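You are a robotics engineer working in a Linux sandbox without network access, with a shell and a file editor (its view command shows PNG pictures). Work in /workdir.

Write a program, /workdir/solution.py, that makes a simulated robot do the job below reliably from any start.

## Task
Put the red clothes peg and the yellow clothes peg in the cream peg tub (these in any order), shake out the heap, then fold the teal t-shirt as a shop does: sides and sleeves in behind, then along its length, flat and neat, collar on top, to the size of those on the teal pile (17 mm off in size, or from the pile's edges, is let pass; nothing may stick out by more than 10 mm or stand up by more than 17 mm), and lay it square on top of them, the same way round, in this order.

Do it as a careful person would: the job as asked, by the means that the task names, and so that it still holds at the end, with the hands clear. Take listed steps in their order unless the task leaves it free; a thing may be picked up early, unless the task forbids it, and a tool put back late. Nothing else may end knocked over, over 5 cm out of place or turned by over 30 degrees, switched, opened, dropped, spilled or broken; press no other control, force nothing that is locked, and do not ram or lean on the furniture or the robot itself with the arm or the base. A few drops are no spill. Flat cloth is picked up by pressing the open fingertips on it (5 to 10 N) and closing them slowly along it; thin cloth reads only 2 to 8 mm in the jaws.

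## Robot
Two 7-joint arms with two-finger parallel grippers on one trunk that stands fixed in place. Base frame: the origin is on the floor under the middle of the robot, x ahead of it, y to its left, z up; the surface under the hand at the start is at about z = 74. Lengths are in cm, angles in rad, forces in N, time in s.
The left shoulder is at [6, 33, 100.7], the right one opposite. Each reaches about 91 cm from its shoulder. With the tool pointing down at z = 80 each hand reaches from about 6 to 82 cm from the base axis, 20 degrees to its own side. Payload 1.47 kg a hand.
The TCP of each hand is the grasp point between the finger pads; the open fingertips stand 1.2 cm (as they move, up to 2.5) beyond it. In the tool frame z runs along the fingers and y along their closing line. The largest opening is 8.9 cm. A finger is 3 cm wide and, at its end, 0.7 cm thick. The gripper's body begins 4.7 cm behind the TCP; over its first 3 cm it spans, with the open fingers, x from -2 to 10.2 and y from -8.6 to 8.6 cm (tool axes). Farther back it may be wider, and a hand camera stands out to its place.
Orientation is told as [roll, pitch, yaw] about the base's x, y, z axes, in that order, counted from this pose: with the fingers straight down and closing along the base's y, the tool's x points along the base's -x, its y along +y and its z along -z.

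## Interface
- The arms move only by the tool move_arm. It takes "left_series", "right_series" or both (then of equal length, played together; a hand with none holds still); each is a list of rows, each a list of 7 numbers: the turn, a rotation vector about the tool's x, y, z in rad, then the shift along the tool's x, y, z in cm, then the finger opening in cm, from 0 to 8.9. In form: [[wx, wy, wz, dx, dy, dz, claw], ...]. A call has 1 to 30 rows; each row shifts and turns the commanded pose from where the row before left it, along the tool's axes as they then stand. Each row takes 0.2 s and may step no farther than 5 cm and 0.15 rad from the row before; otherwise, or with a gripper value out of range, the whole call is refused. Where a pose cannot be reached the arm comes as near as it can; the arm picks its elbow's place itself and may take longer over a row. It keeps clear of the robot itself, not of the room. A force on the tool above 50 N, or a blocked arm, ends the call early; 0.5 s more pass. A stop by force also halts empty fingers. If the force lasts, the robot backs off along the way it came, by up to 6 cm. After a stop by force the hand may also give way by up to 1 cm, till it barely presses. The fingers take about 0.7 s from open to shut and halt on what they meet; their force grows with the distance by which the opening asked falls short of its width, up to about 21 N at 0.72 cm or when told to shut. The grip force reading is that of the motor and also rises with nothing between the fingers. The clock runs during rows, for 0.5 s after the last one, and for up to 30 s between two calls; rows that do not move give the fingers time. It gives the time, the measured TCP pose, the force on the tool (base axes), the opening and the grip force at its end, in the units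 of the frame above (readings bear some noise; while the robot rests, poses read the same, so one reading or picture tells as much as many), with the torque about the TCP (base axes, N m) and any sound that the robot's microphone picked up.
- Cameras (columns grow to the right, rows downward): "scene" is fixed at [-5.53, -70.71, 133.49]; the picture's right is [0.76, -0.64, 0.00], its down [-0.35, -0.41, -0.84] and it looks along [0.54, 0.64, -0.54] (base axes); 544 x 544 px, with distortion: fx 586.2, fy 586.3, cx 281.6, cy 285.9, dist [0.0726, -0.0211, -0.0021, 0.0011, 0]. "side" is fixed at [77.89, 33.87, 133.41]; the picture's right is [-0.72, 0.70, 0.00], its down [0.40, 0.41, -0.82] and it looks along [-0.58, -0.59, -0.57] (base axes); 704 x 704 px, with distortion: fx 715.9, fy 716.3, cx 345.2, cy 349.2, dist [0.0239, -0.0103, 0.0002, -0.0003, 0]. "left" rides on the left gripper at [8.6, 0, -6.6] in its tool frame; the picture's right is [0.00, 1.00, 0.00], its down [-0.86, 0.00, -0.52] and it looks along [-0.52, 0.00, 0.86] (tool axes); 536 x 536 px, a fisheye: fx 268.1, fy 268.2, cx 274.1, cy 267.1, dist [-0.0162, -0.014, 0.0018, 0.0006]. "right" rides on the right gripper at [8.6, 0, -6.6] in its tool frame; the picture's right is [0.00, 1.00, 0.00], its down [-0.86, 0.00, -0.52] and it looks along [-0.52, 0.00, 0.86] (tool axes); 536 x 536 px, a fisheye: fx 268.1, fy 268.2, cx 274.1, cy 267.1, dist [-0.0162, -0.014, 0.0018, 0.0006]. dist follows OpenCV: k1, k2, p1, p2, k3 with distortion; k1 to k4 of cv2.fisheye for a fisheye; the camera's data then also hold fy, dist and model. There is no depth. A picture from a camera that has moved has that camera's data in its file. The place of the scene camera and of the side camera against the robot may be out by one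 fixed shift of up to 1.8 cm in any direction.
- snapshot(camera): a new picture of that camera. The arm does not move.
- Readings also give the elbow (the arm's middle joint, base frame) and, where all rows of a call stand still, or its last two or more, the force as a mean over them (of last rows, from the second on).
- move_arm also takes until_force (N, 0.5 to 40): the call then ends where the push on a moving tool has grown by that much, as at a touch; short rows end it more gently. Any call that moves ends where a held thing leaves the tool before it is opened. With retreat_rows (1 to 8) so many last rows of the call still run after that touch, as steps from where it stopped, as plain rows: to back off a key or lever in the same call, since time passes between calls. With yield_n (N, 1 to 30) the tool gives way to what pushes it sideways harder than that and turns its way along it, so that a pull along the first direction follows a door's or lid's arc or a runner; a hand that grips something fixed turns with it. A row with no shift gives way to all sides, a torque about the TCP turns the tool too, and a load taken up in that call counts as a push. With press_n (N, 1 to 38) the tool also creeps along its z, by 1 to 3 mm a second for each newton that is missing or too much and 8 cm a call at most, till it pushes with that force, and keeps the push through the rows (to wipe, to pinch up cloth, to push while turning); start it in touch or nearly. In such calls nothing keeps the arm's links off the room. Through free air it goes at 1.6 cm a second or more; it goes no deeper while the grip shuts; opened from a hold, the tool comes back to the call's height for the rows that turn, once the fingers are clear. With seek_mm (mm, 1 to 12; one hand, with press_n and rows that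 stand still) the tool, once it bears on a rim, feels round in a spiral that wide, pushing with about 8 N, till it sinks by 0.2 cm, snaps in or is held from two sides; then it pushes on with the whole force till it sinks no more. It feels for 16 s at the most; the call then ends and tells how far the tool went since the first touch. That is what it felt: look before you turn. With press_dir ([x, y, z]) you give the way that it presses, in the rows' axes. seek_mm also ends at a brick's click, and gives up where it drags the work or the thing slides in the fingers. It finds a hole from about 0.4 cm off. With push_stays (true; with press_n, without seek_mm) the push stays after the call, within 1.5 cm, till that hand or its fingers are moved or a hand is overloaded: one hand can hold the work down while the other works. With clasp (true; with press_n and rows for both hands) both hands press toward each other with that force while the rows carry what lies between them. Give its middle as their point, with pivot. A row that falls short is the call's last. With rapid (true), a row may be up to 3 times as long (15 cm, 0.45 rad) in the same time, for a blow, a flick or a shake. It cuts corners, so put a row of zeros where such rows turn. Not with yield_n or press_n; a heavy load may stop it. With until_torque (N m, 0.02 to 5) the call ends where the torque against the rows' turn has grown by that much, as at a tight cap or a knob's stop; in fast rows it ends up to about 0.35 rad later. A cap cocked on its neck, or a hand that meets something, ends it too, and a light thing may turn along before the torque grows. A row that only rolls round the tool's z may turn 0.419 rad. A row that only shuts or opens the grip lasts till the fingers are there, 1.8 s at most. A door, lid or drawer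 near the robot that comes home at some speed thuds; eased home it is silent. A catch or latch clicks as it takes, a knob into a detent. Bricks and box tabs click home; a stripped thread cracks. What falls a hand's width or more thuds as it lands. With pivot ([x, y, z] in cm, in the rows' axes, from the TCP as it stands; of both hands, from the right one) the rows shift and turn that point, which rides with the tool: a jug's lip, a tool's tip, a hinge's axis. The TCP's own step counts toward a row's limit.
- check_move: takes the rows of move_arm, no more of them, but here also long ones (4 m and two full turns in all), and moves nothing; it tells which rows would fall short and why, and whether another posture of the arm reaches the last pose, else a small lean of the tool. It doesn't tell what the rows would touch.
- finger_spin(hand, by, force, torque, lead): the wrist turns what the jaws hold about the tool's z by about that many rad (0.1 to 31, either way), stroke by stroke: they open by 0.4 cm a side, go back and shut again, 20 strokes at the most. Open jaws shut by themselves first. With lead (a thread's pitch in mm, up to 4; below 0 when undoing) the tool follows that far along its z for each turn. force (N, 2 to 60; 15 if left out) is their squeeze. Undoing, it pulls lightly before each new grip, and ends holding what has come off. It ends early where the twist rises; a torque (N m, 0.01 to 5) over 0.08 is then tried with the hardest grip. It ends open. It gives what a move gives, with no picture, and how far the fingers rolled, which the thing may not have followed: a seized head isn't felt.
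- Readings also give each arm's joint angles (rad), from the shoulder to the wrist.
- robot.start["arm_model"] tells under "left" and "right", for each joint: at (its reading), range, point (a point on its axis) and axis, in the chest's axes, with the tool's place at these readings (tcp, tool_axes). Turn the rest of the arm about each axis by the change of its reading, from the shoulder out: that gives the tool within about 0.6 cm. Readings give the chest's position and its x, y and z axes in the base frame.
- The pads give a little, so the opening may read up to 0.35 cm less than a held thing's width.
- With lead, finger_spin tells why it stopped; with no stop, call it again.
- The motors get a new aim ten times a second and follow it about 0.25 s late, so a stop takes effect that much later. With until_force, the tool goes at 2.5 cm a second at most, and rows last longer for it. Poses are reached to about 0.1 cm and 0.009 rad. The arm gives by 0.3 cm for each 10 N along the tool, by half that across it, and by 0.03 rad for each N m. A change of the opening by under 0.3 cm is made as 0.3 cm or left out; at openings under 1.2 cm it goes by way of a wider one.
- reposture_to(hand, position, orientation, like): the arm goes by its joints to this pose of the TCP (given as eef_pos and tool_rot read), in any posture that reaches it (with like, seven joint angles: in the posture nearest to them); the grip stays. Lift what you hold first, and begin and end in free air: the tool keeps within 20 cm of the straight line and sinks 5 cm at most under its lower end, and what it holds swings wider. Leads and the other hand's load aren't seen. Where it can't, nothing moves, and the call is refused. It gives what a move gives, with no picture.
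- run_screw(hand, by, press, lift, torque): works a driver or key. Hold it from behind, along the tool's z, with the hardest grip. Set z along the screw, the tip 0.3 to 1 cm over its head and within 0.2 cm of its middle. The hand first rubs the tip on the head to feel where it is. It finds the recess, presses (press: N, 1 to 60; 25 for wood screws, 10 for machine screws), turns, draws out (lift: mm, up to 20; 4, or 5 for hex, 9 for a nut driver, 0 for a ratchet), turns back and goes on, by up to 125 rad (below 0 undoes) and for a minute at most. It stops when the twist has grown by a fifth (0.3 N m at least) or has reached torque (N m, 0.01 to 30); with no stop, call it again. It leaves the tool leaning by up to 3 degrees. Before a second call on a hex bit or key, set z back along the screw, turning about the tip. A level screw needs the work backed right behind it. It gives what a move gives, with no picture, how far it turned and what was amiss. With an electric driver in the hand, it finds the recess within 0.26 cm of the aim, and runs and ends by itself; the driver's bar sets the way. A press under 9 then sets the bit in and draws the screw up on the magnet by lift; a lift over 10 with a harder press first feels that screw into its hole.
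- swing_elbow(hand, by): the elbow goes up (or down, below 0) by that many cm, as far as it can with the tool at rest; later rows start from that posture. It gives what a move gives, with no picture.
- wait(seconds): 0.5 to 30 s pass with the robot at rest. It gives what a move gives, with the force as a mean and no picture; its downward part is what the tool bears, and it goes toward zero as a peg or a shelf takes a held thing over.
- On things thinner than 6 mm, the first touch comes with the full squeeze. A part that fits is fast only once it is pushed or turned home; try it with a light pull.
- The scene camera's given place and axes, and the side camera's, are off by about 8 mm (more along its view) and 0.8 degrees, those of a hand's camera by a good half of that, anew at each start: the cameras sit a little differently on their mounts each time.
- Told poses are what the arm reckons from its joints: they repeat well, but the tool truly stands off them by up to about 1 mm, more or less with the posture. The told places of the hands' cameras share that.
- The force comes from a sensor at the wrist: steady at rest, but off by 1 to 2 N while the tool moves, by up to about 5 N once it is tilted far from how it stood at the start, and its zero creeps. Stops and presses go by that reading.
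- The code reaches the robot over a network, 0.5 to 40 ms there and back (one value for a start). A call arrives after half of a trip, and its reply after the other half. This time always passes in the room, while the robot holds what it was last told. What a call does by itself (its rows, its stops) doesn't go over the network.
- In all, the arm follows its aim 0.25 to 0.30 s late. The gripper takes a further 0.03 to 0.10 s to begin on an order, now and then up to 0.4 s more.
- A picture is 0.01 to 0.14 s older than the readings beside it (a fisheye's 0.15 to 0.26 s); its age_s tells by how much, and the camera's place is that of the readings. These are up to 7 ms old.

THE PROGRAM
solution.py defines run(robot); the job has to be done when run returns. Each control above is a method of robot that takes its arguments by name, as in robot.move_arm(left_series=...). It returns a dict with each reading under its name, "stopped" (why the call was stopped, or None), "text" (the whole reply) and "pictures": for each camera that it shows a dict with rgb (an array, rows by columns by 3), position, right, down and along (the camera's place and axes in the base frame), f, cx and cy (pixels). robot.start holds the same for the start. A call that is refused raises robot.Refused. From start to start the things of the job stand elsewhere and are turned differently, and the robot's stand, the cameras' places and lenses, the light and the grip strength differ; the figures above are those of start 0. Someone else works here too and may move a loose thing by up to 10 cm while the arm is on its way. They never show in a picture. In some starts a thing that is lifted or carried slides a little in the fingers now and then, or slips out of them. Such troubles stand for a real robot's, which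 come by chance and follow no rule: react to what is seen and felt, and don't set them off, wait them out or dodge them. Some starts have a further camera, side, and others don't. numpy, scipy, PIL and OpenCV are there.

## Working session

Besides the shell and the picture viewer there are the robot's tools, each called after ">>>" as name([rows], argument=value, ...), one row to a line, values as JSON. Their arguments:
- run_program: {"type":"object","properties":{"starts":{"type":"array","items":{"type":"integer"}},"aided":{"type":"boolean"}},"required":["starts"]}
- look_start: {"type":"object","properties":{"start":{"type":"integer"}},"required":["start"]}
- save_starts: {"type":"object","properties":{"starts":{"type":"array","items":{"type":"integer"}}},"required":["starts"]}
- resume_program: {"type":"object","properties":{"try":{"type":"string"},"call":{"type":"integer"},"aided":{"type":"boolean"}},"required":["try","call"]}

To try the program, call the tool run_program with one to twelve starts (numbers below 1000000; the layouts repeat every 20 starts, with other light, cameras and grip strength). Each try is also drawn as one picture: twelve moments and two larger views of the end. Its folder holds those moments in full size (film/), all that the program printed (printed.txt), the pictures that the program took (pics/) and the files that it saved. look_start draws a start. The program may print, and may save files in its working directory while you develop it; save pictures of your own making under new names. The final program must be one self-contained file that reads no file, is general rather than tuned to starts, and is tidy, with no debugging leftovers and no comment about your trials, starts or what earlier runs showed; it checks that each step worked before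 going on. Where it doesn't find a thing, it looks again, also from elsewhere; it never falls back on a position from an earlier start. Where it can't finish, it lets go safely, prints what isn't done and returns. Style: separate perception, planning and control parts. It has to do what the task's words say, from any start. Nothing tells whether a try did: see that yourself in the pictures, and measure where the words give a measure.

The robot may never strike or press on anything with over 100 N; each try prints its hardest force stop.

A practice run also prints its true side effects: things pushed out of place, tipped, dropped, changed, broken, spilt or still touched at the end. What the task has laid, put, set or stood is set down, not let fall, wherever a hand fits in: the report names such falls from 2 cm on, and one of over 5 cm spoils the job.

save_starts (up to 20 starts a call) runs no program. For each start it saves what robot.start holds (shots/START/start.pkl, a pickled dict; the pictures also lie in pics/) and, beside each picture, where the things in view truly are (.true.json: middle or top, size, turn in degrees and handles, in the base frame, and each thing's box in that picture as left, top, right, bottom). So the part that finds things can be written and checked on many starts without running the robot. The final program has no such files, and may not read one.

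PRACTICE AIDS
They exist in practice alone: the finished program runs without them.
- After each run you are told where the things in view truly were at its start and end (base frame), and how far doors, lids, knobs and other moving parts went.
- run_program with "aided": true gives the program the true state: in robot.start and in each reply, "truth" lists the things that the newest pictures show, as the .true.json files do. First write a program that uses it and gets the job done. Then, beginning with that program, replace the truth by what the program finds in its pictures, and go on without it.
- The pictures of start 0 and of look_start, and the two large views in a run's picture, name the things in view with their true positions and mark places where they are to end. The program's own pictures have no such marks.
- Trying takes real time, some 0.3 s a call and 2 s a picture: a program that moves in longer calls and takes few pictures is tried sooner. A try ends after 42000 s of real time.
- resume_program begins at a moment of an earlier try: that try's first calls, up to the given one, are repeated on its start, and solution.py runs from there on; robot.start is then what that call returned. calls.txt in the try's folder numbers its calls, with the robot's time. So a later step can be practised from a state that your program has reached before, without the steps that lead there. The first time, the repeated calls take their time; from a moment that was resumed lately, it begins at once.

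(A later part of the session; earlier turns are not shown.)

```bash
cd /workdir; cat src/p5_plans.py src/p6_control.py
```

```text
# ---------------------------------------------------------------------------
# Planning: where to pinch the shirt, and how to hold it
# ---------------------------------------------------------------------------

# How cloth is taken: the opening, the thickness under the inner finger, the most that the fingers may lean,
# from how far inside and above the hand comes in, and the least gap that shows that all layers are caught.
Bite = namedtuple("Bite", "opening thickness most_lean way_in least_gap", defaults=(0.0, 0.0, (7, 8), 0.08))
# The fingers meet `at`; the outer one comes in along `sweep` (zero: both close in); the camera is best on side `camera`.
Pinch = namedtuple("Pinch", "at sweep camera bite floor", defaults=(Bite(3.2), TABLE))
Fold = namedtuple("Fold", "pinch landing height lean lead", defaults=(0.0,))

HEM_AT = 68.5
CREASE, HEM_CREASE = 9.2, 8.7
SLEEVE_HEIGHTS = (1.5, 2.3)
HEM_SHORT = 1.4
SHOULDER_GRIP, SHOULDER_DEPTH = 7.0, 3.4
GRIP_FROM_COLLAR, GRIP_DEPTH = 5.6, 2.5
PAT_HEIGHT = 0.25
PILE_IN_REACH = np.array([43.0, -37.0])


def pinch_pose(hand, pinch, camera):
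    z, opening = pinch.floor + 0.55 + 0.38 * pinch.bite.thickness, pinch.bite.opening
    inner = Pose.of(pinch.at, z, yaw_for(hand, pinch.at, camera), pinch_lean(pinch, opening), opening)
    return inner.by_finger(pinch.sweep)


def coming_in(start, pinch):
    """The two poses by which a hand comes to a pinch: one beside and above it, one straight above."""
    inside, above = pinch.bite.way_in
    return start.moved(inside * pinch.sweep, above), start.moved(up=above / 2)


class Workspace:
    """The free table between the board and the washing tub; the shirt is laid along the first axis of `lane`."""

    def __init__(self, board, basin):
        self.board = board
        self.basin = cv2.convexHull(basin.astype(np.float32)) if len(basin) else None
        rightmost = board.world(BOARD_CORNERS)[:, 1].max() + 25.5
        for slant in np.arange(0, -0.3, -0.01):
            self.lane = Place(np.array([25.0, max(-2.0 + 12 * slant, rightmost)]) - 25.0 * towards(slant), slant)
            corner, side = (self.from_basin(self.lane.world([along, HALF_WIDTH])) for along in (HEM_AT - 2.2, 48))
            if corner > 6.3 and side > 2.0:
                break

    def from_basin(self, point):
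        return np.inf if self.basin is None else -cv2.pointPolygonTest(self.basin, tuple(map(float, point)), True)

    def can_pinch(self, point):
        off_board = (np.abs(self.board.local(point)) - BOARD_HALF).max() > 2.5
        return TABLE_EDGE < point[0] < 72 and point[1] < 38 and off_board and self.from_basin(point) > 3.0

    def can_take(self, pinches):
        return all(self.can_pinch(pinch.at) for pinch in pinches.values())

    def pinch_poses(self, pinches, turns=dict.fromkeys(HANDS, 0.0)):
        """The open hands just above the cloth, their cameras clear and their wrists free to go on by `turns`."""
        sides = (1, -1) if distance(pinches[LEFT].at, pinches[RIGHT].at) > 18 else (1,)

        def merit(hand, at, camera):
            yaw = yaw_for(hand, at, camera)
            later = yaw_margin(hand, self.lane.world([30, 0]), yaw + turns[hand])
            clear = min(self.from_basin(at + camera * out) for out in (4, 7, 10)) > 1.0
            return min(yaw_margin(hand, at, yaw), later, 0.15), clear

        poses = {}
        for hand, pinch in pinches.items():
            camera = max((side * pinch.camera for side in sides), key=lambda camera: merit(hand, pinch.at, camera))
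            poses[hand] = pinch_pose(hand, pinch, camera)
        return poses

    def plan_hold(self, pinches, lane):
        """Pinch poses for a two-handed hold that is to stand across a lane, and that hold."""
        line = pinches[LEFT].at - pinches[RIGHT].at
        turns = {hand: wrapped(heading(SIDE[hand] * line) - heading(pinch.camera)) - line_turn(pinches) + lane.angle
                 for hand, pinch in pinches.items()}
        starts = self.pinch_poses(pinches, turns)
        return starts, Hold(lane, float(np.linalg.norm(line)), {hand: starts[hand].yaw + turns[hand] for hand in HANDS})


def line_turn(points):
    """How far the line from the right hand's point to the left hand's is turned from lying straight across."""
    return wrapped(heading(points[LEFT].at - points[RIGHT].at) - PI / 2)


class Hold(namedtuple("Hold", "lane span yaws")):
    """Two hands on the cloth, side by side across a lane: how far apart they are, and their yaws."""

    def pose(self, hand, along, z):
        return Pose.of(self.lane.world([along, SIDE[hand] * self.span / 2]), z, self.yaws[hand])

    def route(self, *points):
        return {hand: [within_reach(hand, self.pose(hand, *point)) for point in points] for hand in HANDS}

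    def lift_route(self, starts, along, z):
        """From the pinches up to a point of the lane, turning about the middle between the hands."""
        middle = (np.mean([pose.at for pose in starts.values()], 0) + self.lane.world([along, 0])) / 2
        back = (line_turn(starts) - self.lane.angle) / 2
        halfway = Hold(Place(middle, self.lane.angle + back), self.span, {hand: yaw + back for hand, yaw in self.yaws.items()})
        return {hand: [starts[hand].moved(up=5), halfway.pose(hand, 0, (TABLE + z) / 2), self.pose(hand, along, z)]
                for hand in HANDS}


def side_by_side(first, second):
    """Two pinches, the one farther left for the left hand."""
    return dict(zip(HANDS, sorted((first, second), key=lambda pinch: -pinch.at[1])))


def end_pinches(seen, workspace, other_pair):
    """Pinches on the two farthest tips of crumpled cloth; with `other_pair`, on its third corner and the tip nearer to that."""
    outline = np.array([point for point in seen.outline[::3] if workspace.can_pinch(point)])
    if len(outline) < 10:
        raise Unfinished("the shirt lies out of reach")
    apart = np.linalg.norm(outline[:, None] - outline, axis=-1)
    tips = outline[list(np.unravel_index(apart.argmax(), apart.shape))]
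    if other_pair:
        corner = outline[np.abs((outline - tips[0]) @ left_of(unit(tips[1] - tips[0]))).argmax()]
        pairs = [pair for pair in ((corner, tips[0]), (corner, tips[1])) if distance(*pair) > 18]
        tips = min(pairs, key=lambda pair: distance(*pair), default=tips)
    return side_by_side(*[Pinch(tip - 1.2 * seen.outward(tip), np.zeros(2), seen.outward(tip)) for tip in tips])


def sleeve_pinches(seen, shirt):
    """Pinches on both sleeves of the spread shirt, level with each other."""
    edges = seen.extent(shirt, 1, SLEEVES_AT - 1, SLEEVES_AT + 1)
    return side_by_side(*[Pinch(shirt.world([SLEEVES_AT, edge - side * 1.8]), np.zeros(2), side * shirt.across)
                          for side, edge in zip((-1, 1), edges)])


def hem_pinches(hem, face_up):
    """Pinches on the hem's corners, shared out so that the shirt comes down on its face when laid away from the robot."""
    shirt = frame_of_hem(hem)
    pinches = [Pinch(corner + 2.05 * shirt.along - 1.2 * side * shirt.across, shirt.along, side * shirt.across, Bite(3.4))
               for side, corner in zip((1, -1), hem)]
    return dict(zip(HANDS if face_up else HANDS[::-1], pinches))


def changed_over(pinches):
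    return {LEFT: pinches[RIGHT], RIGHT: pinches[LEFT]}


def hands_would_cross(pinches):
    def stretch(shared_out):
        return max(distance(pinch.at, SHOULDER[hand][:2]) for hand, pinch in shared_out.items())

    return abs(line_turn(pinches)) > 1.85 or stretch(pinches) > max(67, stretch(changed_over(pinches)))


def lies_in_lane(seen, lying, lane):
    """Whether the shirt lies on its face at full length, with its hem at the lane's far end."""
    if lying is None or lying.face_up or lying.place.local(seen.outline)[:, 0].max() < 37:
        return False
    return distance(lying.place.origin, lane.world([HEM_AT, 0])) < 3.5 and abs(wrapped(lying.place.angle - lane.angle - PI)) < 0.15


def can_be_folded(lying, workspace):
    return lying.flat and distance(*lying.hem) > 28.5 and min(map(workspace.from_basin, lying.hem)) > 4.5


def side_fold(seen, shirt, side):
    """Folds for the hem's corner and the sleeve that turn one side in; the side left of the shirt's axis comes second.

    The near hand comes in low, under the other arm, and its wrist leads the way out from there.
    """
    inward, second = -side * shirt.across, side > 0
    outline = shirt.local(seen.outline)
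    sleeve = outline[(outline[:, 0] > 28) & (outline[:, 0] < 37)]
    tip = sleeve[np.argmax(side * sleeve[:, 1])]
    corner_across = seen.extent(shirt, 1, 2, 4)[int(second)] - side * 1.7
    corner = (seen.extent(shirt, 0, corner_across - 0.8, corner_across + 0.8)[0] + 1.7, corner_across)
    far, near = (RIGHT, LEFT) if second else (LEFT, RIGHT)
    grips = {far: (corner, (0, 14), HEM_CREASE, (1.1, 0.2)),
             near: (tip - (0, side * 2.2), (11, 6), CREASE, (SLEEVE_HEIGHTS[int(second)], 0.6, 0.18))}
    folds = {}
    for hand, (point, way_in, line, arch) in grips.items():
        pinch = Pinch(shirt.world(point), inward, -shirt.along, Bite(3.0, way_in=way_in))
        folds[hand] = Fold(pinch, pinch.at + inward * (2 * (side * point[1] - line) - 0.6), *arch)
    return folds


def collar_reach(seen, frame):
    """How far the neck's two points lie along a frame that points to the collar."""
    return np.mean([seen.extent(frame, 0, across - 0.6, across + 0.6)[1] for across in (-5.3, 5.3)])


def length_fold(seen, shirt):
    """Folds for both hands that bring the narrowed shirt's shoulders, flaps and all, over to its hem."""
    hem_middle, chest_middle = seen.extent(shirt, 1, 3, 10).mean(), seen.extent(shirt, 1, 30, 39).mean()
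    crease = (collar_reach(seen, shirt) - HEM_SHORT + seen.extent(shirt, 0, hem_middle - 7, hem_middle + 7)[0]) / 2
    folds = {}
    for hand, side in SIDE.items():
        across = chest_middle - side * SHOULDER_GRIP
        along = seen.extent(shirt, 0, across - 1, across + 1)[1] - SHOULDER_DEPTH
        at = shirt.world([along, across])
        bite = Bite(np.clip(at[0] - TABLE_EDGE, 3.0, SHOULDER_DEPTH + 1.2), thickness=0.3, most_lean=0.06, least_gap=0.25)
        pinch = Pinch(at, -shirt.along, -side * shirt.across, bite)
        folds[hand] = Fold(pinch, shirt.world([2 * crease - along, across - chest_middle + hem_middle]), 2.2, 0.28)
    return folds


def packet_frame(seen, shirt):
    """The folded shirt's frame, from its middle toward its collar, and its length."""
    collar, crease = seen.extent(shirt, 0, -6, 6)
    near, far = (np.array([along, seen.extent(shirt, 1, along - 2, along + 2).mean()]) for along in (crease - 4, collar + 6))
    frame = Place(shirt.world(near), shirt.angle + heading(far - near))
    ends = [seen.extent(frame, 0, -6, 6)[0], collar_reach(seen, frame)]
    return Place(frame.world([np.mean(ends), 0]), wrapped(frame.angle)), np.ptp(ends)


def packet_is_neat(seen, shirt):
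    """Whether the folded shirt shows its print and has about the size of those on the pile."""
    packet, length = packet_frame(seen, shirt)
    widths = [np.ptp(seen.extent(packet, 1, along, along + 3)) for along in (-8.5, -2, 4)]
    return seen.print_area() > 35 and 20.5 < length < 23.8 and 16.5 < min(widths) and max(widths) < 19.7


def packet_pinches(seen, packet, along):
    """Pinches on the sides near the collar: with these and the crease, all folds are held while the packet hangs."""
    edges = seen.extent(packet, 1, along - 1.5, along + 1.5)
    bite = Bite(GRIP_DEPTH + 1.8, thickness=1.1, most_lean=0.55, way_in=(-2, 8), least_gap=0.48)
    return side_by_side(*[Pinch(packet.world([along, edge - side * GRIP_DEPTH]), -side * packet.across, packet.along, bite)
                          for side, edge in zip((-1, 1), edges)])


# Ways of the hands with the packet, from the pinch and to the release: how far along and how high the fingertips are,
# how far the fingers lean inward, how far they are rolled with the hanging packet, and the slack left between them.
LIFTING = ((-1, TABLE + 6, 0.6, 0.25, 0.1), (-5, TABLE + 12, 0.8, 0.7, 0.8), (-10, TABLE + 17.5, 0.95, 1.2, 1.4),
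           (-11, TABLE + 25, 0.95, 1.35, 1.5))
STACKING = ((-17, PILE_TOP + 21, 0.95, 1.35, 1.5), (-17, PILE_TOP + 16, 0.95, 1.3, 1.5), (-9.6, PILE_TOP + 11, 0.9, 0.85, 1.2),
            (-2.8, PILE_TOP + 4.6, 0.75, 0.3, 0.6), (0, PILE_TOP + 1.7, 0.6, 0, 0.1), (0, PILE_TOP + 1.5, 0.6, -0.28, -1.0))


def packet_route(lane, span, steps):
    return {hand: [Pose.of(lane.world([along, side * (span - slack) / 2]), z, lane.angle + PI - side * roll, -side * lean * lane.across)
                   for along, z, lean, roll, slack in steps] for hand, side in SIDE.items()}


def leaving_path(start, outward):
    """Draws the lower finger out from under the packet's edge, on the level, and rises."""
    tilt = np.linalg.norm(start.lean)
    return [start.but(opening=opening).moved(outward * (opening * np.cos(tilt) / 2 + out), opening * np.sin(tilt) / 2 + up)
            for opening, out, up in ((2.5, 0, 0), (5, 0, 0), (5, 0.1, 0.1), (5, 0.5, 2), (5, 1, 6), (5, 1, 10))]


def pat_path(pile, along):
    """The right hand's way for a pat on each side of the stack, on two spread fingertips."""
    spots = [Pose.of(pile.world([along, across]), PILE_TOP, pile.angle + PI, opening=4.5) for across in (4.7, -4.7)]
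    return [spot.moved(up=up) for spot in spots for up in (5.5, 2.4, 0.9, PAT_HEIGHT, PAT_HEIGHT, 2.4, 5.5)]


def corner_views(pile):
    """The right hand's poses with its camera above the pile's near right corner and its far left one."""
    corner = np.array([pile.length, pile.width]) / 2
    return [Pose.of_camera(np.r_[pile.place.world(side * corner), PILE_TOP + 29], pile.place.angle + yaw)
            for side, yaw in ((-1, PI / 2), (1, PI))]


def board_shift(board, pile, packet):
    """The shift of the board that brings the pile within reach of both hands; a steeper slant would turn the board."""
    wanted = (PILE_IN_REACH - pile.origin) @ np.array([board.along, board.across]).T
    room = board.local(packet.points)[:, 1].min() - BOARD_HALF[1] - 3.3
    across = max(min(wanted[1], room), 0.0)
    return board.along * np.clip(wanted[0], -0.2 * across, 0.2 * across) + board.across * across


def push_route(board, shift):
    """The right hand's way down beside the board, along with it on two spread fingers, and up again."""
    way = board.across * np.sign(shift @ board.across)
    contact = board.origin - way * (BOARD_HALF[1] + 1.3)
    touching = Pose.of(contact, TABLE + 0.25 - WIDE_SHORTER, yaw_for(RIGHT, contact, -way), opening=WIDE)
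    end = touching.moved(shift)
    return ([touching.moved(-2.2 * way, 16), touching.moved(-2.2 * way)], [touching, end],
            [end.moved(-way), end.moved(-2 * way, 16)])


# ---------------------------------------------------------------------------
# Control
# ---------------------------------------------------------------------------

MOST_ROWS = 30
BRISK, STEADY, GENTLE = 34.0, 19.0, 11.0
PINCH_TRIES = 3


class Arms:
    """Moves the hands, and keeps the poses that they were last told."""

    def __init__(self, robot):
        self.robot, self.reading = robot, robot.start
        self.aim = {}
        for hand in HANDS:
            roll = SIDE[hand] * self.reading[hand + "_joint angles"][6]
            self.aim[hand] = self.measured(hand, azimuth(hand, self.reading[hand + "_eef_pos"]) + PI + roll, self.gap(hand))

    def measured(self, hand, near_yaw, opening):
        axes = Rotation.from_euler("xyz", self.reading[hand + "_tool_rot"]).as_matrix() @ POINTING_DOWN
        return Pose.of_tool(np.array(self.reading[hand + "_eef_pos"], float), axes, near_yaw, opening)

    def gap(self, hand):
        return self.reading[hand + "_finger_gap"]

    def holding(self):
        return [hand for hand in HANDS if self.aim[hand].opening == 0 and self.gap(hand) > 0.08]

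    def play(self, paths, **options):
        """Plays one pose a row; tells whether the hands got to the end."""
        scale = 3 if options.get("rapid") else 1
        paths = in_short_steps({hand: [self.aim[hand], *path] for hand, path in paths.items()}, 4.9 * scale, 0.145 * scale)
        for first in range(0, len(next(iter(paths.values()))), MOST_ROWS):
            parts = {hand: [self.aim[hand], *path[first:first + MOST_ROWS]] for hand, path in paths.items()}
            self.reading = self.robot.move_arm(**{hand + "_series": rows_along(part) for hand, part in parts.items()}, **options)
            if not all([self._note_end(hand, part, "press_n" in options) for hand, part in parts.items()]):
                return False
        return True

    def _note_end(self, hand, path, pressed):
        end = path[-1]
        now = self.measured(hand, end.yaw, end.opening)
        off = np.abs(np.subtract(now, end))
        cut_short = self.reading["stopped"] or "out of reach" in self.reading["text"]
        if cut_short or off[:2 if pressed else 3].max() > 1.2 or off[3:6].max() > 0.08:
            nearest = min(path, key=lambda pose: distance(pose[:3], now[:3]))
            self.aim[hand] = self.measured(hand, nearest.yaw, end.opening)
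            return False
        if pressed:
            end = end.but(z=now.z - 0.3)
        elif distance(path[-2][:3], end[:3]) < 1.6:
            end = end.but(at=now.at, z=now.z)
        self.aim[hand] = end
        return True

    def glide(self, goals, speed=BRISK):
        """Goes smoothly to a pose, or through a list of poses, for each hand named."""
        routes = {hand: [goal] if isinstance(goal, Pose) else goal for hand, goal in goals.items()}
        routes = {hand: [self.aim[hand]] + [within_reach(hand, pose) for pose in route] for hand, route in routes.items()}
        return self.play(eased(routes, speed), rapid=True)

    def reach(self, goals, speed=BRISK):
        if not self.glide(goals, speed):
            raise Mishap("a hand did not get to its place")

    def check_grip(self, hands, arrived=True):
        if not arrived or set(hands) - set(self.holding()):
            raise Mishap("the grip was lost or the way was blocked")

    def carry(self, goals, speed=STEADY):
        self.check_grip(goals, self.glide(goals, speed))

    def settle_elbow(self, hand):
        """Sets the elbow upright again; left to itself it drifts toward the trunk or a joint's end."""
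        aim = self.aim[hand]
        toward = azimuth(hand, aim.at)
        if abs(self.reading[hand + "_joint angles"][2]) > 0.3:
            like = [-SIDE[hand] * toward, 0, 0, 1.7, 0, 1.5, SIDE[hand] * (aim.yaw - toward - PI)]
            with suppress(self.robot.Refused):
                self.reading = self.robot.reposture_to(hand=hand, position=self.reading[hand + "_eef_pos"],
                                                       orientation=self.reading[hand + "_tool_rot"], like=list(map(float, like)))
                self.aim[hand] = self.measured(hand, aim.yaw, aim.opening)

    def lower_to_touch(self, hand, z, force):
        start = self.aim[hand]
        self.play({hand: straight(start, start.but(z=z), int((start.z - z) / 0.35) + 1)}, until_force=force)

    def set_opening(self, hands, opening):
        self.play({hand: [self.aim[hand].but(opening=opening)] for hand in hands})

    def come_down(self, goals):
        """Lowers the hands slowly; one that meets anything firm stops them."""
        if not self.play({hand: straight(self.aim[hand], within_reach(hand, pose), 8) for hand, pose in goals.items()}, until_force=15):
            raise Mishap("something is in a hand's way")

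    def pinch(self, starts, pinches):
        """Presses the open fingertips on the cloth and shuts them along it; a hand that gets too little tries farther in."""
        self.reach({hand: coming_in(pose, pinches[hand])[0] for hand, pose in starts.items()})
        for tries in range(1, PINCH_TRIES + 1):
            self.reach({hand: coming_in(pose, pinches[hand])[1] for hand, pose in starts.items()}, STEADY)
            self.come_down(starts)
            if not self.play({hand: closing_path(self.aim[hand], pinches[hand]) for hand in starts}, press_n=6):
                self.set_opening(starts, 0)
            starts = {hand: pose.moved(0.9 * pinches[hand].sweep - 0.5 * pinches[hand].camera)
                      for hand, pose in starts.items() if self.gap(hand) <= pinches[hand].bite.least_gap}
            if not starts:
                return
        raise Mishap("the cloth could not be pinched")

    def stroke(self, way, heights, length):
        self.play({hand: stroke_path(hand, self.aim[hand], way, height, length) for hand, height in heights.items()}, rapid=True)

    def let_go(self, hands=HANDS):
        """Opens where the hands are and rises clear."""
        opened = {hand: self.aim[hand].but(opening=max(self.aim[hand].opening, 3.5)) for hand in hands}
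        self.play({hand: [pose.moved(up=up) for up in (0.02, 0.04, 1, 4, 8)] for hand, pose in opened.items()})


class Cameras:
    """The hands' cameras, with their mount errors taken out once these are known."""

    def __init__(self, robot, arms):
        self.robot, self.arms = robot, arms
        self.mounts = {hand: np.zeros(6) for hand in HANDS}

    def picture(self, hand):
        return Picture(self.robot.snapshot(camera=hand)["pictures"][hand], self.mounts[hand], self.arms.gap(hand))

    def calibrate(self, hand, shots):
        self.mounts[hand] = calibrate_mount(shots)
```

```bash
cd /workdir; cat src/p7_job.py; cat dev/wrap.py
```

```text
# ---------------------------------------------------------------------------
# The job
# ---------------------------------------------------------------------------

PEG_SLOTS = {"red": 1.6, "yellow": -1.6}
PEG_TRIES, SPREAD_TRIES, LAY_TRIES, FOLD_TRIES = 5, 20, 3, 4
SURVEY_MIDDLE = {LEFT: np.array([45.0, 0.0, 0.0]), RIGHT: np.array([44.0, -48.0, 0.0])}
SURVEY_VIEWS = (((0, -5, 108), 0.5 * PI, 0), ((8, 0, 116), PI, 0), ((2, 5, 108), PI, 0.5), ((0, 7, 111), 1.45 * PI, 0))
PARKED_LEFT = Pose.of((42, 18), 109.5, PI, opening=WIDE)
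SIDE_STROKE = 2
PAT_PLACES = (-8.6, -3.6, 1.4, 6.0)
MOST_OVERHANG = 1.45


class Job:
    """The steps of the job. Each looks at its result, and raises Mishap or Unfinished if that is not right."""

    def __init__(self, robot):
        self.arms = Arms(robot)
        self.cameras = Cameras(robot, self.arms)
        self.board = self.board_home = self.workspace = None
        self.on_pile = False

    # Looking

    def survey(self, first_shots):
        """Calibrates both hand cameras from several sides and finds the board."""
        shots = {hand: [first_shots[hand]] for hand in HANDS}
        for offset, yaw, lean in SURVEY_VIEWS:
            self.arms.glide({hand: Pose.of_camera(SURVEY_MIDDLE[hand] + offset, yaw, lean * AHEAD) for hand in HANDS})
            for hand in HANDS:
                shots[hand].append(self.cameras.picture(hand).data)
        for hand in HANDS:
            self.cameras.calibrate(hand, shots[hand])
        self.look_at_board()
        self.board_home = self.board

    def rise_to(self, goals):
        self.arms.glide({hand: [self.arms.aim[hand].but(z=max(self.arms.aim[hand].z, 88)), goal] for hand, goal in goals.items()})

    def views_of_board(self):
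        """Pictures of the board and what is on it: from above, then from other places."""
        middle = np.array([*(self.board.origin if self.board else SURVEY_MIDDLE[RIGHT][:2]), 0])
        for offset, yaw in (((6, 0, 112), PI), ((8, 10, 120), PI), ((0, -6, 114), 0.6 * PI)):
            self.rise_to({LEFT: PARKED_LEFT, RIGHT: Pose.of_camera(middle + offset, yaw)})
            yield self.cameras.picture(RIGHT)

    def search(self, name, find):
        for picture in self.views_of_board():
            found = find(picture)
            if found is not None:
                return found, picture
        raise Unfinished(f"the {name} was not found")

    def look_at_board(self):
        self.board, picture = self.search("board", find_board)
        return picture

    def look_at_pile(self, top=PILE_TOP):
        def find(picture):
            return find_pile(picture, self.board, top)

        return find(self.look_at_board()) or self.search("pile", find)[0]

    def trace_pile(self, pile, top):
        pictures = []
        for pose in corner_views(pile):
            self.rise_to({RIGHT: pose})
            pictures.append(self.cameras.picture(RIGHT))
        return pile_outline(pictures, pile, top)

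    def look_at_shirt(self):
        y = self.workspace.lane.world([45, 0])[1] if self.workspace else 0.0
        for x, z in ((45, 109.5), (40, 120)):
            self.rise_to({hand: Pose.of((x, y + SIDE[hand] * 13), z, PI, opening=WIDE) for hand in HANDS})
            for hand in HANDS:
                self.arms.settle_elbow(hand)
            pictures = [self.cameras.picture(hand) for hand in HANDS]
            self.workspace = Workspace(self.board, find_basin(pictures[0]))
            with suppress(Mishap):
                return Silhouette(pictures, self.board)
        raise Unfinished("the shirt was not found")

    # The pegs

    def put_pegs_away(self):
        """Puts in the tub each peg that is not seen there."""
        for colour in PEG_SLOTS:
            self.put_peg_away(colour)

    def put_peg_away(self, colour):
        def find(picture):
            return find_peg(picture, colour, self.board.origin)

        for tries_left in range(PEG_TRIES, -1, -1):
            tub, picture = self.search("peg tub", find_tub)
            if peg_in_tub(picture, tub, colour):
                return
            if not tries_left:
                raise Unfinished(f"the {colour} peg is not in the tub")
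            peg = find(picture) or self.search(f"{colour} peg", find)[0]
            try:
                self.pick_peg(peg, colour)
                self.set_peg_down(PEG_SLOTS[colour])
            except Mishap:
                self.release_peg()

    def pick_peg(self, peg, colour):
        def over(place):
            return Pose.of(place.origin, 85.5, PI + wrapped(place.angle, PI), opening=3.6)

        floor = BOARD_TOP if (np.abs(self.board.local(peg.origin)) < BOARD_HALF).all() else TABLE
        self.arms.reach({RIGHT: over(peg)})
        close_up = find_peg(self.cameras.picture(RIGHT), colour, peg.origin, floor)
        if close_up is None or distance(close_up.origin, peg.origin) > 3:
            raise Mishap("the peg has been moved")
        self.arms.reach({RIGHT: [over(close_up).but(z=82), over(close_up).but(z=floor + 2.6)]}, STEADY)
        self.arms.lower_to_touch(RIGHT, floor + 0.23, 6)
        self.arms.set_opening([RIGHT], 0)
        self.arms.carry({RIGHT: self.arms.aim[RIGHT].but(z=82.5)})

    def set_peg_down(self, slot):
        tub = find_tub(self.cameras.picture(RIGHT))
        for place in ((-6, 0), (-10, -5)):
            if tub is None:
                self.arms.carry({RIGHT: Pose.of(self.board.world((0, 10)) + place, 88, PI)})
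                tub = find_tub(self.cameras.picture(RIGHT))
        if tub is None:
            raise Mishap("the peg tub is not in view")
        tub = Place(tub.origin, wrapped(tub.angle, PI / 2))
        above = Pose.of(tub.world([0, slot]), BOARD_TOP + TUB_HEIGHT + 1.6, PI + tub.angle)
        self.arms.carry({RIGHT: above})
        self.arms.carry({RIGHT: above.but(z=BOARD_TOP + 2.2)}, GENTLE)
        self.arms.lower_to_touch(RIGHT, BOARD_TOP + 0.2, 3)
        self.arms.set_opening([RIGHT], 2.4)
        self.arms.glide({RIGHT: self.arms.aim[RIGHT].but(z=86)}, STEADY)

    def release_peg(self):
        """After a mishap with a peg: sets it down if it is still held, and lets go."""
        if self.arms.holding():
            self.arms.lower_to_touch(RIGHT, TABLE + 0.2, 3)
            self.arms.let_go([RIGHT])

    # Spreading the shirt out

    def spread_out(self):
        """Shakes the shirt and lays it out until it lies flat on its face, hem far; gives its outline and frame.

        Swinging it round shifts its front against its back, so after that it is shaken again, by the sleeves.
        """
        shakes, lays, swung = 0, 0, False
        for tries_left in range(SPREAD_TRIES, 0, -1):
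            seen = self.look_at_shirt()
            lying, workspace = seen.lying(), self.workspace
            in_lane = lies_in_lane(seen, lying, workspace.lane)
            if in_lane and can_be_folded(lying, workspace):
                if tries_left < SPREAD_TRIES / 2 or (not swung and seen.shoulders_smooth(lying.place)):
                    return seen, lying.place
            hem = lying and hem_pinches(lying.hem, lying.face_up)
            try:
                if in_lane and workspace.can_take(sleeve_pinches(seen, lying.place)):
                    shakes, lays, swung = 0, 0, False
                    self.shake_out(sleeve_pinches(seen, lying.place))
                elif hem and lays < LAY_TRIES and workspace.can_take(hem):
                    shakes, lays, swung = 0, lays + 1, abs(line_turn(hem)) > 0.6
                    self.lay_by_hem(self.turn_round(hem) if hands_would_cross(hem) else hem)
                else:
                    shakes, lays = shakes + 1, 0
                    spread_wide = box_around(seen.outline)[2] > 21
                    self.shake_out(end_pinches(seen, workspace, shakes % 3 == 0 or (shakes % 3 == 2 and spread_wide)))
            except Mishap:
                self.put_down()
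        raise Unfinished("the shirt would not lie flat")

    def take_up(self, pinches, lane, along, z, widest=np.inf):
        starts, hold = self.workspace.plan_hold(pinches, lane)
        self.arms.pinch(starts, pinches)
        hold = hold._replace(span=min(distance(self.arms.aim[LEFT].at, self.arms.aim[RIGHT].at), widest))
        self.arms.carry(hold.lift_route(self.arms.aim, along, z))
        return hold

    def lay_down(self, hold, route):
        self.arms.carry(hold.route(*route))
        self.arms.stroke(hold.lane.along, dict.fromkeys(HANDS, 0.8), 3)

    def shake_out(self, pinches):
        """Shakes the shirt while it hangs slack, draws it taut, and lays it down toward the robot."""
        hold = self.take_up(pinches, self.workspace.lane, 42, 113, widest=30)
        hold = hold._replace(span=max(hold.span, 26))
        jerks = hold.route(*[(45, 124), (45, 124), (41, 113), (41, 113)] * 3)
        self.arms.check_grip(HANDS, self.arms.play(jerks, rapid=True))
        taut, rows = hold._replace(span=46), int((46 - hold.span) / 0.7) + 1
        self.arms.play({hand: straight(self.arms.aim[hand], taut.pose(hand, 41, 113), rows) for hand in HANDS}, until_force=3)
        self.arms.check_grip(HANDS)
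        hold = hold._replace(span=distance(self.arms.aim[LEFT].at, self.arms.aim[RIGHT].at) - 1.0)
        self.arms.carry(hold.route((43, 113), (60, 113), (62, 107), (45, 87.5), (28, 75.6)), 21)
        self.arms.let_go()

    def lay_by_hem(self, pinches):
        hold = self.take_up(pinches, self.workspace.lane, 16, 118.6)
        self.lay_down(hold, [(18, 115.6), (30, 108.6), (HEM_AT - 5.5, 76.6), (HEM_AT - 2, 74.9)])

    def turn_round(self, pinches):
        """Takes the hem with the hands changed over and puts it down crosswise; gives the pinches that can now be made."""
        lane = self.workspace.lane
        crosswise = Place(lane.world([47, 0]), lane.angle + PI / 2)
        hold = self.take_up(changed_over(pinches), crosswise, -4, 114)
        self.lay_down(hold, [(-9.5, 107), (-9.5, 95), (5, 76.6), (8, 74.9)])
        hem = self.look_at_shirt().hem()
        if hem is None or distance(hem.mean(0), crosswise.world([10, 0])) > 6:
            raise Mishap("the hem did not come down flat")
        return hem_pinches(hem, face_up=True)

    def put_down(self):
        """After a mishap: lays what the hands still hold on the table and lets go."""
        aim, lane = self.arms.aim, self.workspace.lane
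        lifted = [hand for hand in self.arms.holding() if aim[hand].z > 95 or self.on_pile]
        span = distance(aim[LEFT].at, aim[RIGHT].at)
        if len(lifted) == 2 and span > 18:
            hold = Hold(lane, min(span, 30), {hand: aim[hand].yaw for hand in HANDS})
            self.arms.glide(hold.route((55, 105), (30, 77)), STEADY)
        elif lifted:
            hand, other = HANDS if lifted == [LEFT] else HANDS[::-1]
            self.arms.let_go([other])
            self.rise_to({other: Pose.of((35, SIDE[other] * 50), 112, PI, opening=WIDE)})
            self.arms.glide({hand: [aim[hand].but(z=116), Pose.of(lane.world([62, -SIDE[hand] * 4]), 120, PI)]}, STEADY)
            self.arms.glide({hand: Pose.of(lane.world([28, SIDE[hand] * 10]), 76, PI)}, STEADY)
            self.on_pile = False
        self.arms.let_go()

    # Folding and stacking

    def fold_over(self, folds, rows, stroke):
        pinches = {hand: fold.pinch for hand, fold in folds.items()}
        self.arms.pinch(self.workspace.pinch_poses(pinches), pinches)
        paths = {hand: fold_path(hand, self.arms.aim[hand], fold, rows) for hand, fold in folds.items()}
        if not self.arms.play(paths, rapid=True):
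            self.arms.glide({hand: path[-1].but(lean=UPRIGHT) for hand, path in paths.items()}, GENTLE)
        self.arms.stroke(pinches[LEFT].sweep, {hand: fold.height for hand, fold in folds.items()}, stroke)
        return self.look_at_shirt()

    def fold(self, seen, shirt):
        for side in (-1, 1):
            seen = self.fold_over(side_fold(seen, shirt, side), 10, SIDE_STROKE)
            if any(abs(max(side * seen.extent(shirt, 1, *band)) - CREASE) > 2.0 for band in ((4, 16), (24, 36))):
                raise Mishap("a side did not fold in straight")
        seen = self.fold_over(length_fold(seen, shirt), 14, 5)
        if not packet_is_neat(seen, shirt):
            raise Mishap("the shirt did not fold in half neatly")
        return seen

    def stack(self, seen, shirt):
        """Lays the folded shirt on the pile and pats it flat; tells whether it lies square."""
        pile = self.look_at_pile()
        self.push_board(board_shift(self.board, pile.place, seen))
        pile = self.look_at_pile()
        pile = squared_up(pile, self.trace_pile(pile, PILE_TOP))
        self.carry_packet(self.look_at_shirt(), shirt, pile.place)
        self.pat_flat(pile.place)
        return overhang(self.trace_pile(pile, STACK_TOP), pile) < MOST_OVERHANG

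    def carry_packet(self, seen, shirt, pile):
        packet, length = packet_frame(seen, shirt)
        pinches = packet_pinches(seen, packet, length / 2 - GRIP_FROM_COLLAR)
        self.arms.pinch(self.workspace.pinch_poses(pinches), pinches)
        left, right = (self.arms.aim[hand].at for hand in HANDS)
        span, grip = distance(left, right), Place((left + right) / 2, packet.angle)
        release = Place(pile.world(packet.local(grip.origin)), pile.angle)
        self.arms.carry(packet_route(grip, span, LIFTING), 13)
        self.arms.carry(packet_route(release, span, STACKING[:1]), 13)
        self.on_pile = True
        self.arms.carry(packet_route(release, span, STACKING[1:]), GENTLE)
        self.arms.play({hand: leaving_path(self.arms.aim[hand], SIDE[hand] * pile.across) for hand in HANDS})

    def pat_flat(self, pile):
        paths = [pat_path(pile, along) for along in PAT_PLACES]
        self.rise_to({LEFT: PARKED_LEFT, RIGHT: paths[0][0]})
        for path in paths:
            if not self.arms.play({RIGHT: path}):
                self.arms.let_go([RIGHT])

    def take_off_pile(self):
        """Takes the shirt back to the table by its crease."""
        pile = self.look_at_pile(STACK_TOP)
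        place = pile.place
        pinch = Pinch(place.world([3.2 - pile.length / 2, 0]), place.along, -place.across, Bite(5.0), PILE_TOP + 0.6)
        self.arms.pinch({RIGHT: pinch_pose(RIGHT, pinch, pinch.camera)}, {RIGHT: pinch})
        self.arms.carry({RIGHT: [self.arms.aim[RIGHT].moved(place.along * along, up) for along, up in ((3, 8), (10, 22), (10, 38))]})
        self.put_down()

    def push_board(self, shift):
        if abs(shift @ self.board.across) > 1.0:
            down, along, up = push_route(self.board, shift)
            self.arms.glide({RIGHT: down})
            self.arms.glide({RIGHT: along}, 7)
            self.arms.glide({RIGHT: up})

    def put_board_back(self):
        for _ in range(3):
            along, across = self.board.local(self.board_home.origin)
            if abs(across) < 1.5 and abs(along) < 4.0:
                return
            self.push_board(self.board_home.origin - self.board.origin)
            self.look_at_board()
        raise Unfinished("the board is not back in its place")

    def fold_and_stack(self):
        for _ in range(FOLD_TRIES):
            try:
                if self.on_pile:
                    self.take_off_pile()
                seen, shirt = self.spread_out()
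                if self.stack(self.fold(seen, shirt), shirt):
                    return
            except Mishap:
                self.put_down()
            finally:
                self.put_board_back()
        raise Unfinished("the shirt does not lie square on the pile" if self.on_pile else "the shirt is not folded and on the pile")


def run(robot):
    job = Job(robot)
    try:
        job.survey(robot.start["pictures"])
        job.put_pegs_away()
        job.fold_and_stack()
        job.put_pegs_away()
    except (Unfinished, Mishap, robot.Refused) as trouble:
        job.arms.let_go()
        print("Not done:", trouble)


# ======================= development wrapper =======================
import os, sys, time, pickle, traceback
_LOG = open('log.txt', 'w'); _T0 = time.time()
np.set_printoptions(precision=2, suppress=True, linewidth=250)
def log(*a): print(*a, file=_LOG, flush=True)
def start_no(): return int(os.getcwd().split('start')[-1].split('_')[0])
def where():
    names = []; f = sys._getframe(1)
    while f:
        if type(f.f_locals.get('self')).__name__ == 'Job' and not f.f_code.co_name.startswith('<'): names.append(f.f_code.co_name)
        f = f.f_back
    return [n for n in names[::-1] if n not in ('fold_and_stack', 'rise_to', 'views_of_board', 'search')] or ['-']
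class Timeout(BaseException): pass
BUDGET = 9000
class Proxy:
    close_ups = True
    def __init__(s, r): s.r = r; s.start = r.start; s.Refused = r.Refused; s.n = 0; s.job = None; s.cam = 'side' if 'side' in r.start['pictures'] else 'scene'; s.truth = None
    def move_arm(s, **k):
        if time.time() - _T0 > BUDGET: raise Timeout()
        t0 = time.time(); r = s.r.move_arm(**k); s.n += 1; w = where(); s.last = r
        hs = [h for h in HANDS if h + '_series' in k]
        extra = ' | '.join(l for l in r['text'].split('\n') if not l.startswith(('time', 'left_', 'right_', 'chest')) and 'joints allow' not in l and not l.startswith('stopped'))
        log(f"#{s.n} t={r['time']} rt={time.time()-t0:.0f} n={len(k[hs[0]+'_series'])} {'/'.join(w[-2:])}", *[f"{h[0].upper()}{np.round(r[h+'_eef_pos'],1).tolist()} F{r[h+'_ft_force']} g{r[h+'_finger_gap']} " + (f"j{np.round(r[h+'_joint angles'],1).tolist()}".replace(' ', '') if 'carry_packet' in w or 'fold' in w else f"e{np.round(r[h+'_elbow']).astype(int).tolist()}") for h in hs],
            *[f'{a}={b}' for a, b in k.items() if 'series' not in a and a != 'rapid'], (r['stopped'] or '')[:90], extra[:250])
        if w[-1] == 'carry_packet' and s.close_ups and (s.job.arms.holding() or 'press_n' in k):
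            s.outside(w[-1])
            for h in HANDS: cv2.imwrite(f'h{s.n:03d}_{h}.jpg', s.r.snapshot(camera=h)['pictures'][h]['rgb'][..., ::-1]); s.n += 1
        elif s.job and s.job.arms.holding() and any(r[h + '_finger_gap'] > .08 for h in hs) and 'peg' not in ''.join(w) and 'press_n' not in k: s.outside(w[-1])
        return r
    def reposture_to(s, **k):
        t0 = time.time()
        try: r = s.r.reposture_to(**k)
        except s.Refused as e: log('   reposture refused', e); raise
        s.n += 1; h = k['hand']; log(f"#{s.n} t={r['time']} rt={time.time()-t0:.0f} reposture {h}", s.job.arms.reading[h + '_joint angles'], '->', r[h + '_joint angles'], r[h + '_elbow'], np.subtract(r[h + '_eef_pos'], k['position']))
        return r
    def outside(s, tag):
        for cam in ([c for c in ('scene', 'side') if c in s.start['pictures']] if tag == 'carry_packet' else [s.cam]):
            p = s.r.snapshot(camera=cam)['pictures'][cam]; s.n += 1; im = p['rgb'][..., ::-1]
            if tag == 'carry_packet':
                c = np.mean([s.job.arms.aim[h][:3] if False else s.last[h + '_eef_pos'] for h in HANDS], 0); c[2] = max(c[2] - 11, 80)
                q = (c - p['position']) @ np.array([p['right'], p['down'], p['along']]).T; k = 400 / 36 * q[2] / p['f']
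                u, v = q[0] / q[2] * p['f'] + p['cx'], q[1] / q[2] * p['f'] + p['cy']
                im = cv2.warpAffine(np.ascontiguousarray(im), np.array([[k, 0, 200 - k * u], [0, k, 200 - k * v]]), (400, 400), flags=cv2.INTER_CUBIC)
                cv2.imwrite(f'o{s.n:03d}_{cam}_{tag}.jpg', im)
            else: cv2.imwrite(f'o{s.n:03d}_{tag}.jpg', im)
    def snapshot(s, camera):
        r = s.r.snapshot(camera=camera); s.n += 1; w = where(); s.truth = r.get('truth')
        pickle.dump(dict(r['pictures'][camera], truth=r.get('truth'), mount=s.job.cameras.mounts[camera], gap=s.job.arms.gap(camera), board=s.job.board and tuple(s.job.board), where=w), open(f'v{s.n:03d}_{camera}.pkl', 'wb'))
        t = [t for t in r.get('truth') or [] if t['name'] == 'teal t-shirt']
        log(f'#{s.n} snap {camera}', '/'.join(w[-2:]), {k: t[0][k] for k in ('own_corners', 'neck', 'lies_open', 'top_z') if k in t[0]} if t and camera == RIGHT and 'peg' not in ''.join(w) and 'survey' not in w else '')
        if camera == RIGHT and ('look_at_shirt' in w or 'stack' in w): s.outside('look')
        return r
def _spy(owner, name, show):
    f = getattr(owner, name) if isinstance(owner, type) else owner[name]
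    def g(*a, **k):
        r = f(*a, **k); log('   >', name, show(r, *a)); return r
    if isinstance(owner, type): setattr(owner, name, g)
    else: owner[name] = g
_spy(Silhouette, 'lying', lambda r, s: r and ('UP' if r.face_up else 'dn', 'FLAT' if r.flat else 'hem', round(distance(*r.hem), 1), r.place.origin, round(wrapped(r.place.angle - PI), 3)))
_spy(globals(), 'hands_would_cross', lambda r, *a: ('TURN' if r else 'HEM', [p.at for p in a[0].values()]))
_spy(globals(), 'side_fold', lambda r, s, sh, side: (side, [s.extent(sh, 1, *band) for band in ((2, 8), (10, 20), (24, 30), (32, 38))]))
_spy(globals(), 'length_fold', lambda r, s, sh: (0, [s.extent(sh, 1, *band) for band in ((2, 8), (10, 20), (24, 30), (32, 38))]))
_spy(globals(), 'end_pinches', lambda r, *a: (a[2], [p.at for p in r.values()]))
_spy(globals(), 'find_pile', lambda r, *a: r)
_spy(globals(), 'find_board', lambda r, *a: r)
_spy(globals(), 'packet_frame', lambda r, s, sh: (r, 'len', s.extent(r[0], 0, 4.5, 6), s.extent(r[0], 0, -6, -4.5), 'w', s.extent(r[0], 1, -7, -3), s.extent(r[0], 1, 4, 7)))
_mi = Mishap.__init__
def _mishap(s, *a): log('   !! Mishap', a, where()); _mi(s, *a)
Mishap.__init__ = _mishap
_ji = Job.__init__
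def _job(s, robot): _ji(s, robot); robot.job = s
Job.__init__ = _job
_run = run
def variant(n): pass
def main(p): _run(p)
def run(robot):
    variant(start_no())
    try: main(Proxy(robot))
    except Timeout: log('TIMEOUT'); print('dev timeout')
    except Exception: log(traceback.format_exc()); print('CRASH')
    log('END', round(time.time() - _T0))
```

```bash
cd /workdir; ls runs | tail -60 | tr '\n' ' '; cat dev/shoulder.py dev/wid.py dev/edges.py dev/load.py dev/ed.py dev/cl.py dev/lk.py; nproc; free -g
```

```text
027_start124 027_start140 028_start100 028_start104 028_start120 028_start124 028_start80 028_start84 029_start100 029_start104 029_start120 029_start124 029_start80 029_start84 030_start120 030_start122 030_start123 030_start126 030_start127 030_start132 030_start133 030_start134 030_start135 030_start136 030_start138 030_start139 031_start18 031_start38 031_start58 031_start78 032_start18 032_start38 033_start18 033_start38 033_start58 033_start78 034_start149 034_start150 034_start151 034_start152 034_start153 034_start154 034_start155 034_start156 034_start157 034_start158 034_start159 034_start160 035_start132 035_start134 035_start141 035_start143 035_start145 035_start148 035_start151 035_start152 035_start153 035_start154 035_start171 035_start174 exec(open('/workdir/dev/steps.py').read().split("if __name__==")[0])
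from multiprocessing import Pool
def one(d):
    out=[]
    fs=[f for f in sorted(glob.glob(d+'/v*_right.pkl')) if 'look_at_shirt' in pk(f)['where'] and 'spread_out' in pk(f)['where']]
    for f in fs:
        try: S,Lp,P,p=sil(f); ly=S.lying()
        except Exception as e: continue
        if ly is None or not ly.flat: continue
        fr=ly.place; top=collar_reach(S,fr); mid=S.extent(fr,1,12,22).mean()
        try: v=[top-S.extent(fr,0,mid+a-.6,mid+a+.6)[1] for a in (-14,-12,-9.4,9.4,12,14)]
        except Mishap: continue
        out.append(f"{d[5:]} {f[-13:-10]} {'UP' if ly.face_up else 'dn'} {'LAST' if f==fs[-1] else '    '} top {top:.1f} m {TOP.match(S.view,S.field,TOP.settle(S.view,S.field,fr)):.2f} "+' '.join(f'{x:5.1f}' for x in v))
    return out
if __name__=='__main__':
    ds=[d for r in sys.argv[1:] for d in sorted(glob.glob(f'runs/{r}_start*'))]
    with Pool(6) as pool:
        for o in pool.map(one,ds):
            for l in o: print(l)
exec(open('/workdir/dev/steps.py').read().split("if __name__=='__main__':\n    run")[0])
for d in sorted(sum([glob.glob(f'runs/{r}_start1*') for r in sys.argv[1:]],[])):
    fs=looks(d)
    if len(fs)<4: continue
    S=[sil(f) for f in fs[:4]]; ly=S[0][0].lying(); fr=ly.place; s=[x[0] for x in S]
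    log=open(d+'/log.txt').read().split('> side_fold')[1:]
    retry=[seg.split('> length_fold')[0].count('press_n')-1 for seg in log]
    e=lambda k,a,b:s[k].extent(fr,1,a,b)
    pf,L=packet_frame(s[3],fr)
    T=pk(sorted(glob.glob(d+'/v*_right.pkl'))[-1]).get('truth') or []; t=[t for t in T if t['name']=='teal t-shirt']
    c=np.array(t[0]['corners'])[:,:2] if t else np.zeros((4,2))
    print(d[5:].replace('_start',' '),f'flat {np.ptp(e(0,4,20)):.1f} mid {e(0,4,20).mean():5.2f} retry {retry} | 1st',*[f'{-e(1,*b)[0]:.1f}' for b in ((1,5),(10,16),(20,26),(32,38))],'| 2nd',*[f'{e(2,*b)[1]:.1f}' for b in ((1,5),(10,16),(20,26),(32,38))],'| 1st after',*[f'{-e(2,*b)[0]:.1f}' for b in ((1,5),(10,16),(20,26),(32,38))],
      f'| packet L {L:.1f} w',*[f'{np.ptp(s[3].extent(pf,1,a,a+3)):.1f}' for a in (-8.5,-2,4)], '| sides',np.linalg.norm(c-np.roll(c,1,0),axis=1).round(1))
"""edges.py run starts : typical/max overhang on each side, for every trace after the first"""
exec(open('/workdir/dev/tvs.py').read().split("if __name__")[0])
run=sys.argv[1]
def sides(o,pile):
    a,c=pile.place.local(o).T; L,W=pile.length/2,pile.width/2; out=[]
    for name,v,sel in (('near',-a-L,(a<0)&(abs(c)<W-1)),('far',a-L,(a>0)&(abs(c)<W-1)),('left',c-W,(c>0)&(abs(a)<L-2)),('right',-c-W,(c<0)&(abs(a)<L-2))):
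        k=v.argmax(); out.append(f'{name} {np.median(v[sel]):5.2f}/{v.max():4.2f}@{(c if name in ("near","far") else a)[k]:5.1f}')
    return '  '.join(out)
for s in sys.argv[2:]:
    d=f'runs/{run}_start{s}'; ps=sorted(glob.glob(d+'/p*.pk'))
    var=[l.strip() for l in open(d+'/log.txt') if l.startswith('VAR')]; print(s,var)
    for f in ps[1:]:
        p=pk(f); pile=Pile(Place(*p['pile'][0]),*p['pile'][1:]); n=int(f[-6:-3])
        vs=[g for g in sorted(glob.glob(d+'/v*_right.pkl')) if int(os.path.basename(g)[1:4])<=n]
        T=pk(vs[-1]).get('truth') or []; sh=[t for t in T if t['name']=='teal t-shirt']; pl=[t for t in T if 'folded' in t['name']]
        print('   ',sides(p['outline'],pile),'| shirt',[(pile.place.local(t['centre'][:2]).round(1).tolist(),t['top_z'],t.get('size')) for t in sh],'pile',[pile.place.local(t['centre'][:2]).round(1).tolist() for t in pl])
import pickle,glob,sys,time,os
sys.path.insert(0,'/workdir')
exec(compile(''.join(open(f).read() for f in sorted(glob.glob('/workdir/src/p*.py'))),'src','exec'))
np.set_printoptions(precision=3,suppress=True,linewidth=200)
from mont import mont
def pk(f): return pickle.load(open(f,'rb'))
def edit(f,*pairs):
    s=open(f).read()
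    for p in pairs:
        if len(p)==2:
            assert s.count(p[0])==1,(f,p[0],s.count(p[0])); s=s.replace(*p)
        else:
            a=s.index(p[0]); b=s.index(p[1],a) if p[1] else len(s); s=s[:a]+p[2]+s[b:]
    open(f,'w').write(s)
"""loader for clean runs"""
exec(open('/workdir/dev/tvs.py').read().split("if __name__")[0])
import json,functools
def data(f):
    d=json.load(open(f[:-4]+'.json')); d['rgb']=cv2.imread(f)[...,::-1].copy(); return d
class Run:
    def __init__(s,run,n):
        s.d=f'/workdir/runs/{run}_start{n}'; s.n=n; s.fs={h:sorted(glob.glob(f'{s.d}/pics/*_{h}.png')) for h in HANDS}
        c=s.d+'/mounts.pk'
        if not os.path.exists(c): pickle.dump({h:calibrate_mount([data(f) for f in s.fs[h][:5]]) for h in HANDS},open(c,'wb'))
        s.m=pk(c); s.no=lambda f:int(os.path.basename(f).split('_')[0])
        s.board=find_board(s.pic(RIGHT,5))
    def pic(s,h,k,gap=8.9): return Picture(data(s.fs[h][k]),s.m[h],gap)
    def by_no(s,h,n,gap=8.9): return s.pic(h,[s.no(f) for f in s.fs[h]].index(n),gap)
    def looks(s):
        rs=[s.no(f) for f in s.fs[RIGHT]]
        return [(s.no(f),s.no(f)+1) for f in s.fs[LEFT][5:] if s.no(f)+1 in rs]
    def look(s,a,b,board=None):
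        Ps=[s.by_no(LEFT,a),s.by_no(RIGHT,b)]; return Silhouette(Ps,board or s.board),Ps
def view(fr,Lp,P,a0,a1,w,z=74.6,res=.1):
    u,v=np.meshgrid(np.arange(a1,a0,-res),np.arange(w,-w,-res),indexing='ij'); W=fr.world(np.stack([u,v],-1)); W3=np.dstack([W,np.full_like(u,z)])
    ims=[cv2.remap(Q.rgb,Q.pixels(W3).astype(np.float32),None,cv2.INTER_CUBIC)[...,::-1].astype(np.float32)*130/np.median(Q.rgb[Q.usable()>0].max(-1)) for Q in (Lp,P)]
    return enh(np.where((W[...,1]>(Lp.position[1]+P.position[1])/2)[...,None],ims[0],ims[1]))
exec(open('dev/cl.py').read())
run,n=sys.argv[1],int(sys.argv[2]); lo,hi=(int(sys.argv[3]),int(sys.argv[4])) if len(sys.argv)>3 else (0,99)
R=Run(run,n); ims=[]
for k,(a,b) in enumerate(R.looks()):
    if not lo<=k<hi: continue
    try: S,(Lp,P)=R.look(a,b)
    except Mishap as e: print(k,a,e); continue
    W=Workspace(R.board,find_basin(Lp)); ly=S.lying()
    s=''
    if ly is not None:
        lane=W.lane
        s=f'flat {ly.flat} up {ly.face_up} hem {distance(*ly.hem):.1f} off {lane.local(ly.place.origin).round(1)} ang {wrapped(ly.place.angle-lane.angle-PI):.2f} basin {min(map(W.from_basin,ly.hem)):.1f} ready {ready_to_fold(ly,W)}'
        if ly.flat:
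            try: s+=f' smooth {S.shoulders_smooth(ly.place)}'
            except Mishap: pass
    print(k,a,s)
    im=view(Place(np.zeros(2),0),Lp,P,15,80,36,res=.16); im=np.ascontiguousarray(im)
    cv2.putText(im,f'{k}:{a}',(5,20),0,.7,(0,0,255),2); ims.append(im)
mont(ims,size=380,cols=5)
2
               total        used        free      shared  buff/cache   available
Mem:               3           0           2           0           1           3
Swap:              0           0           0
```

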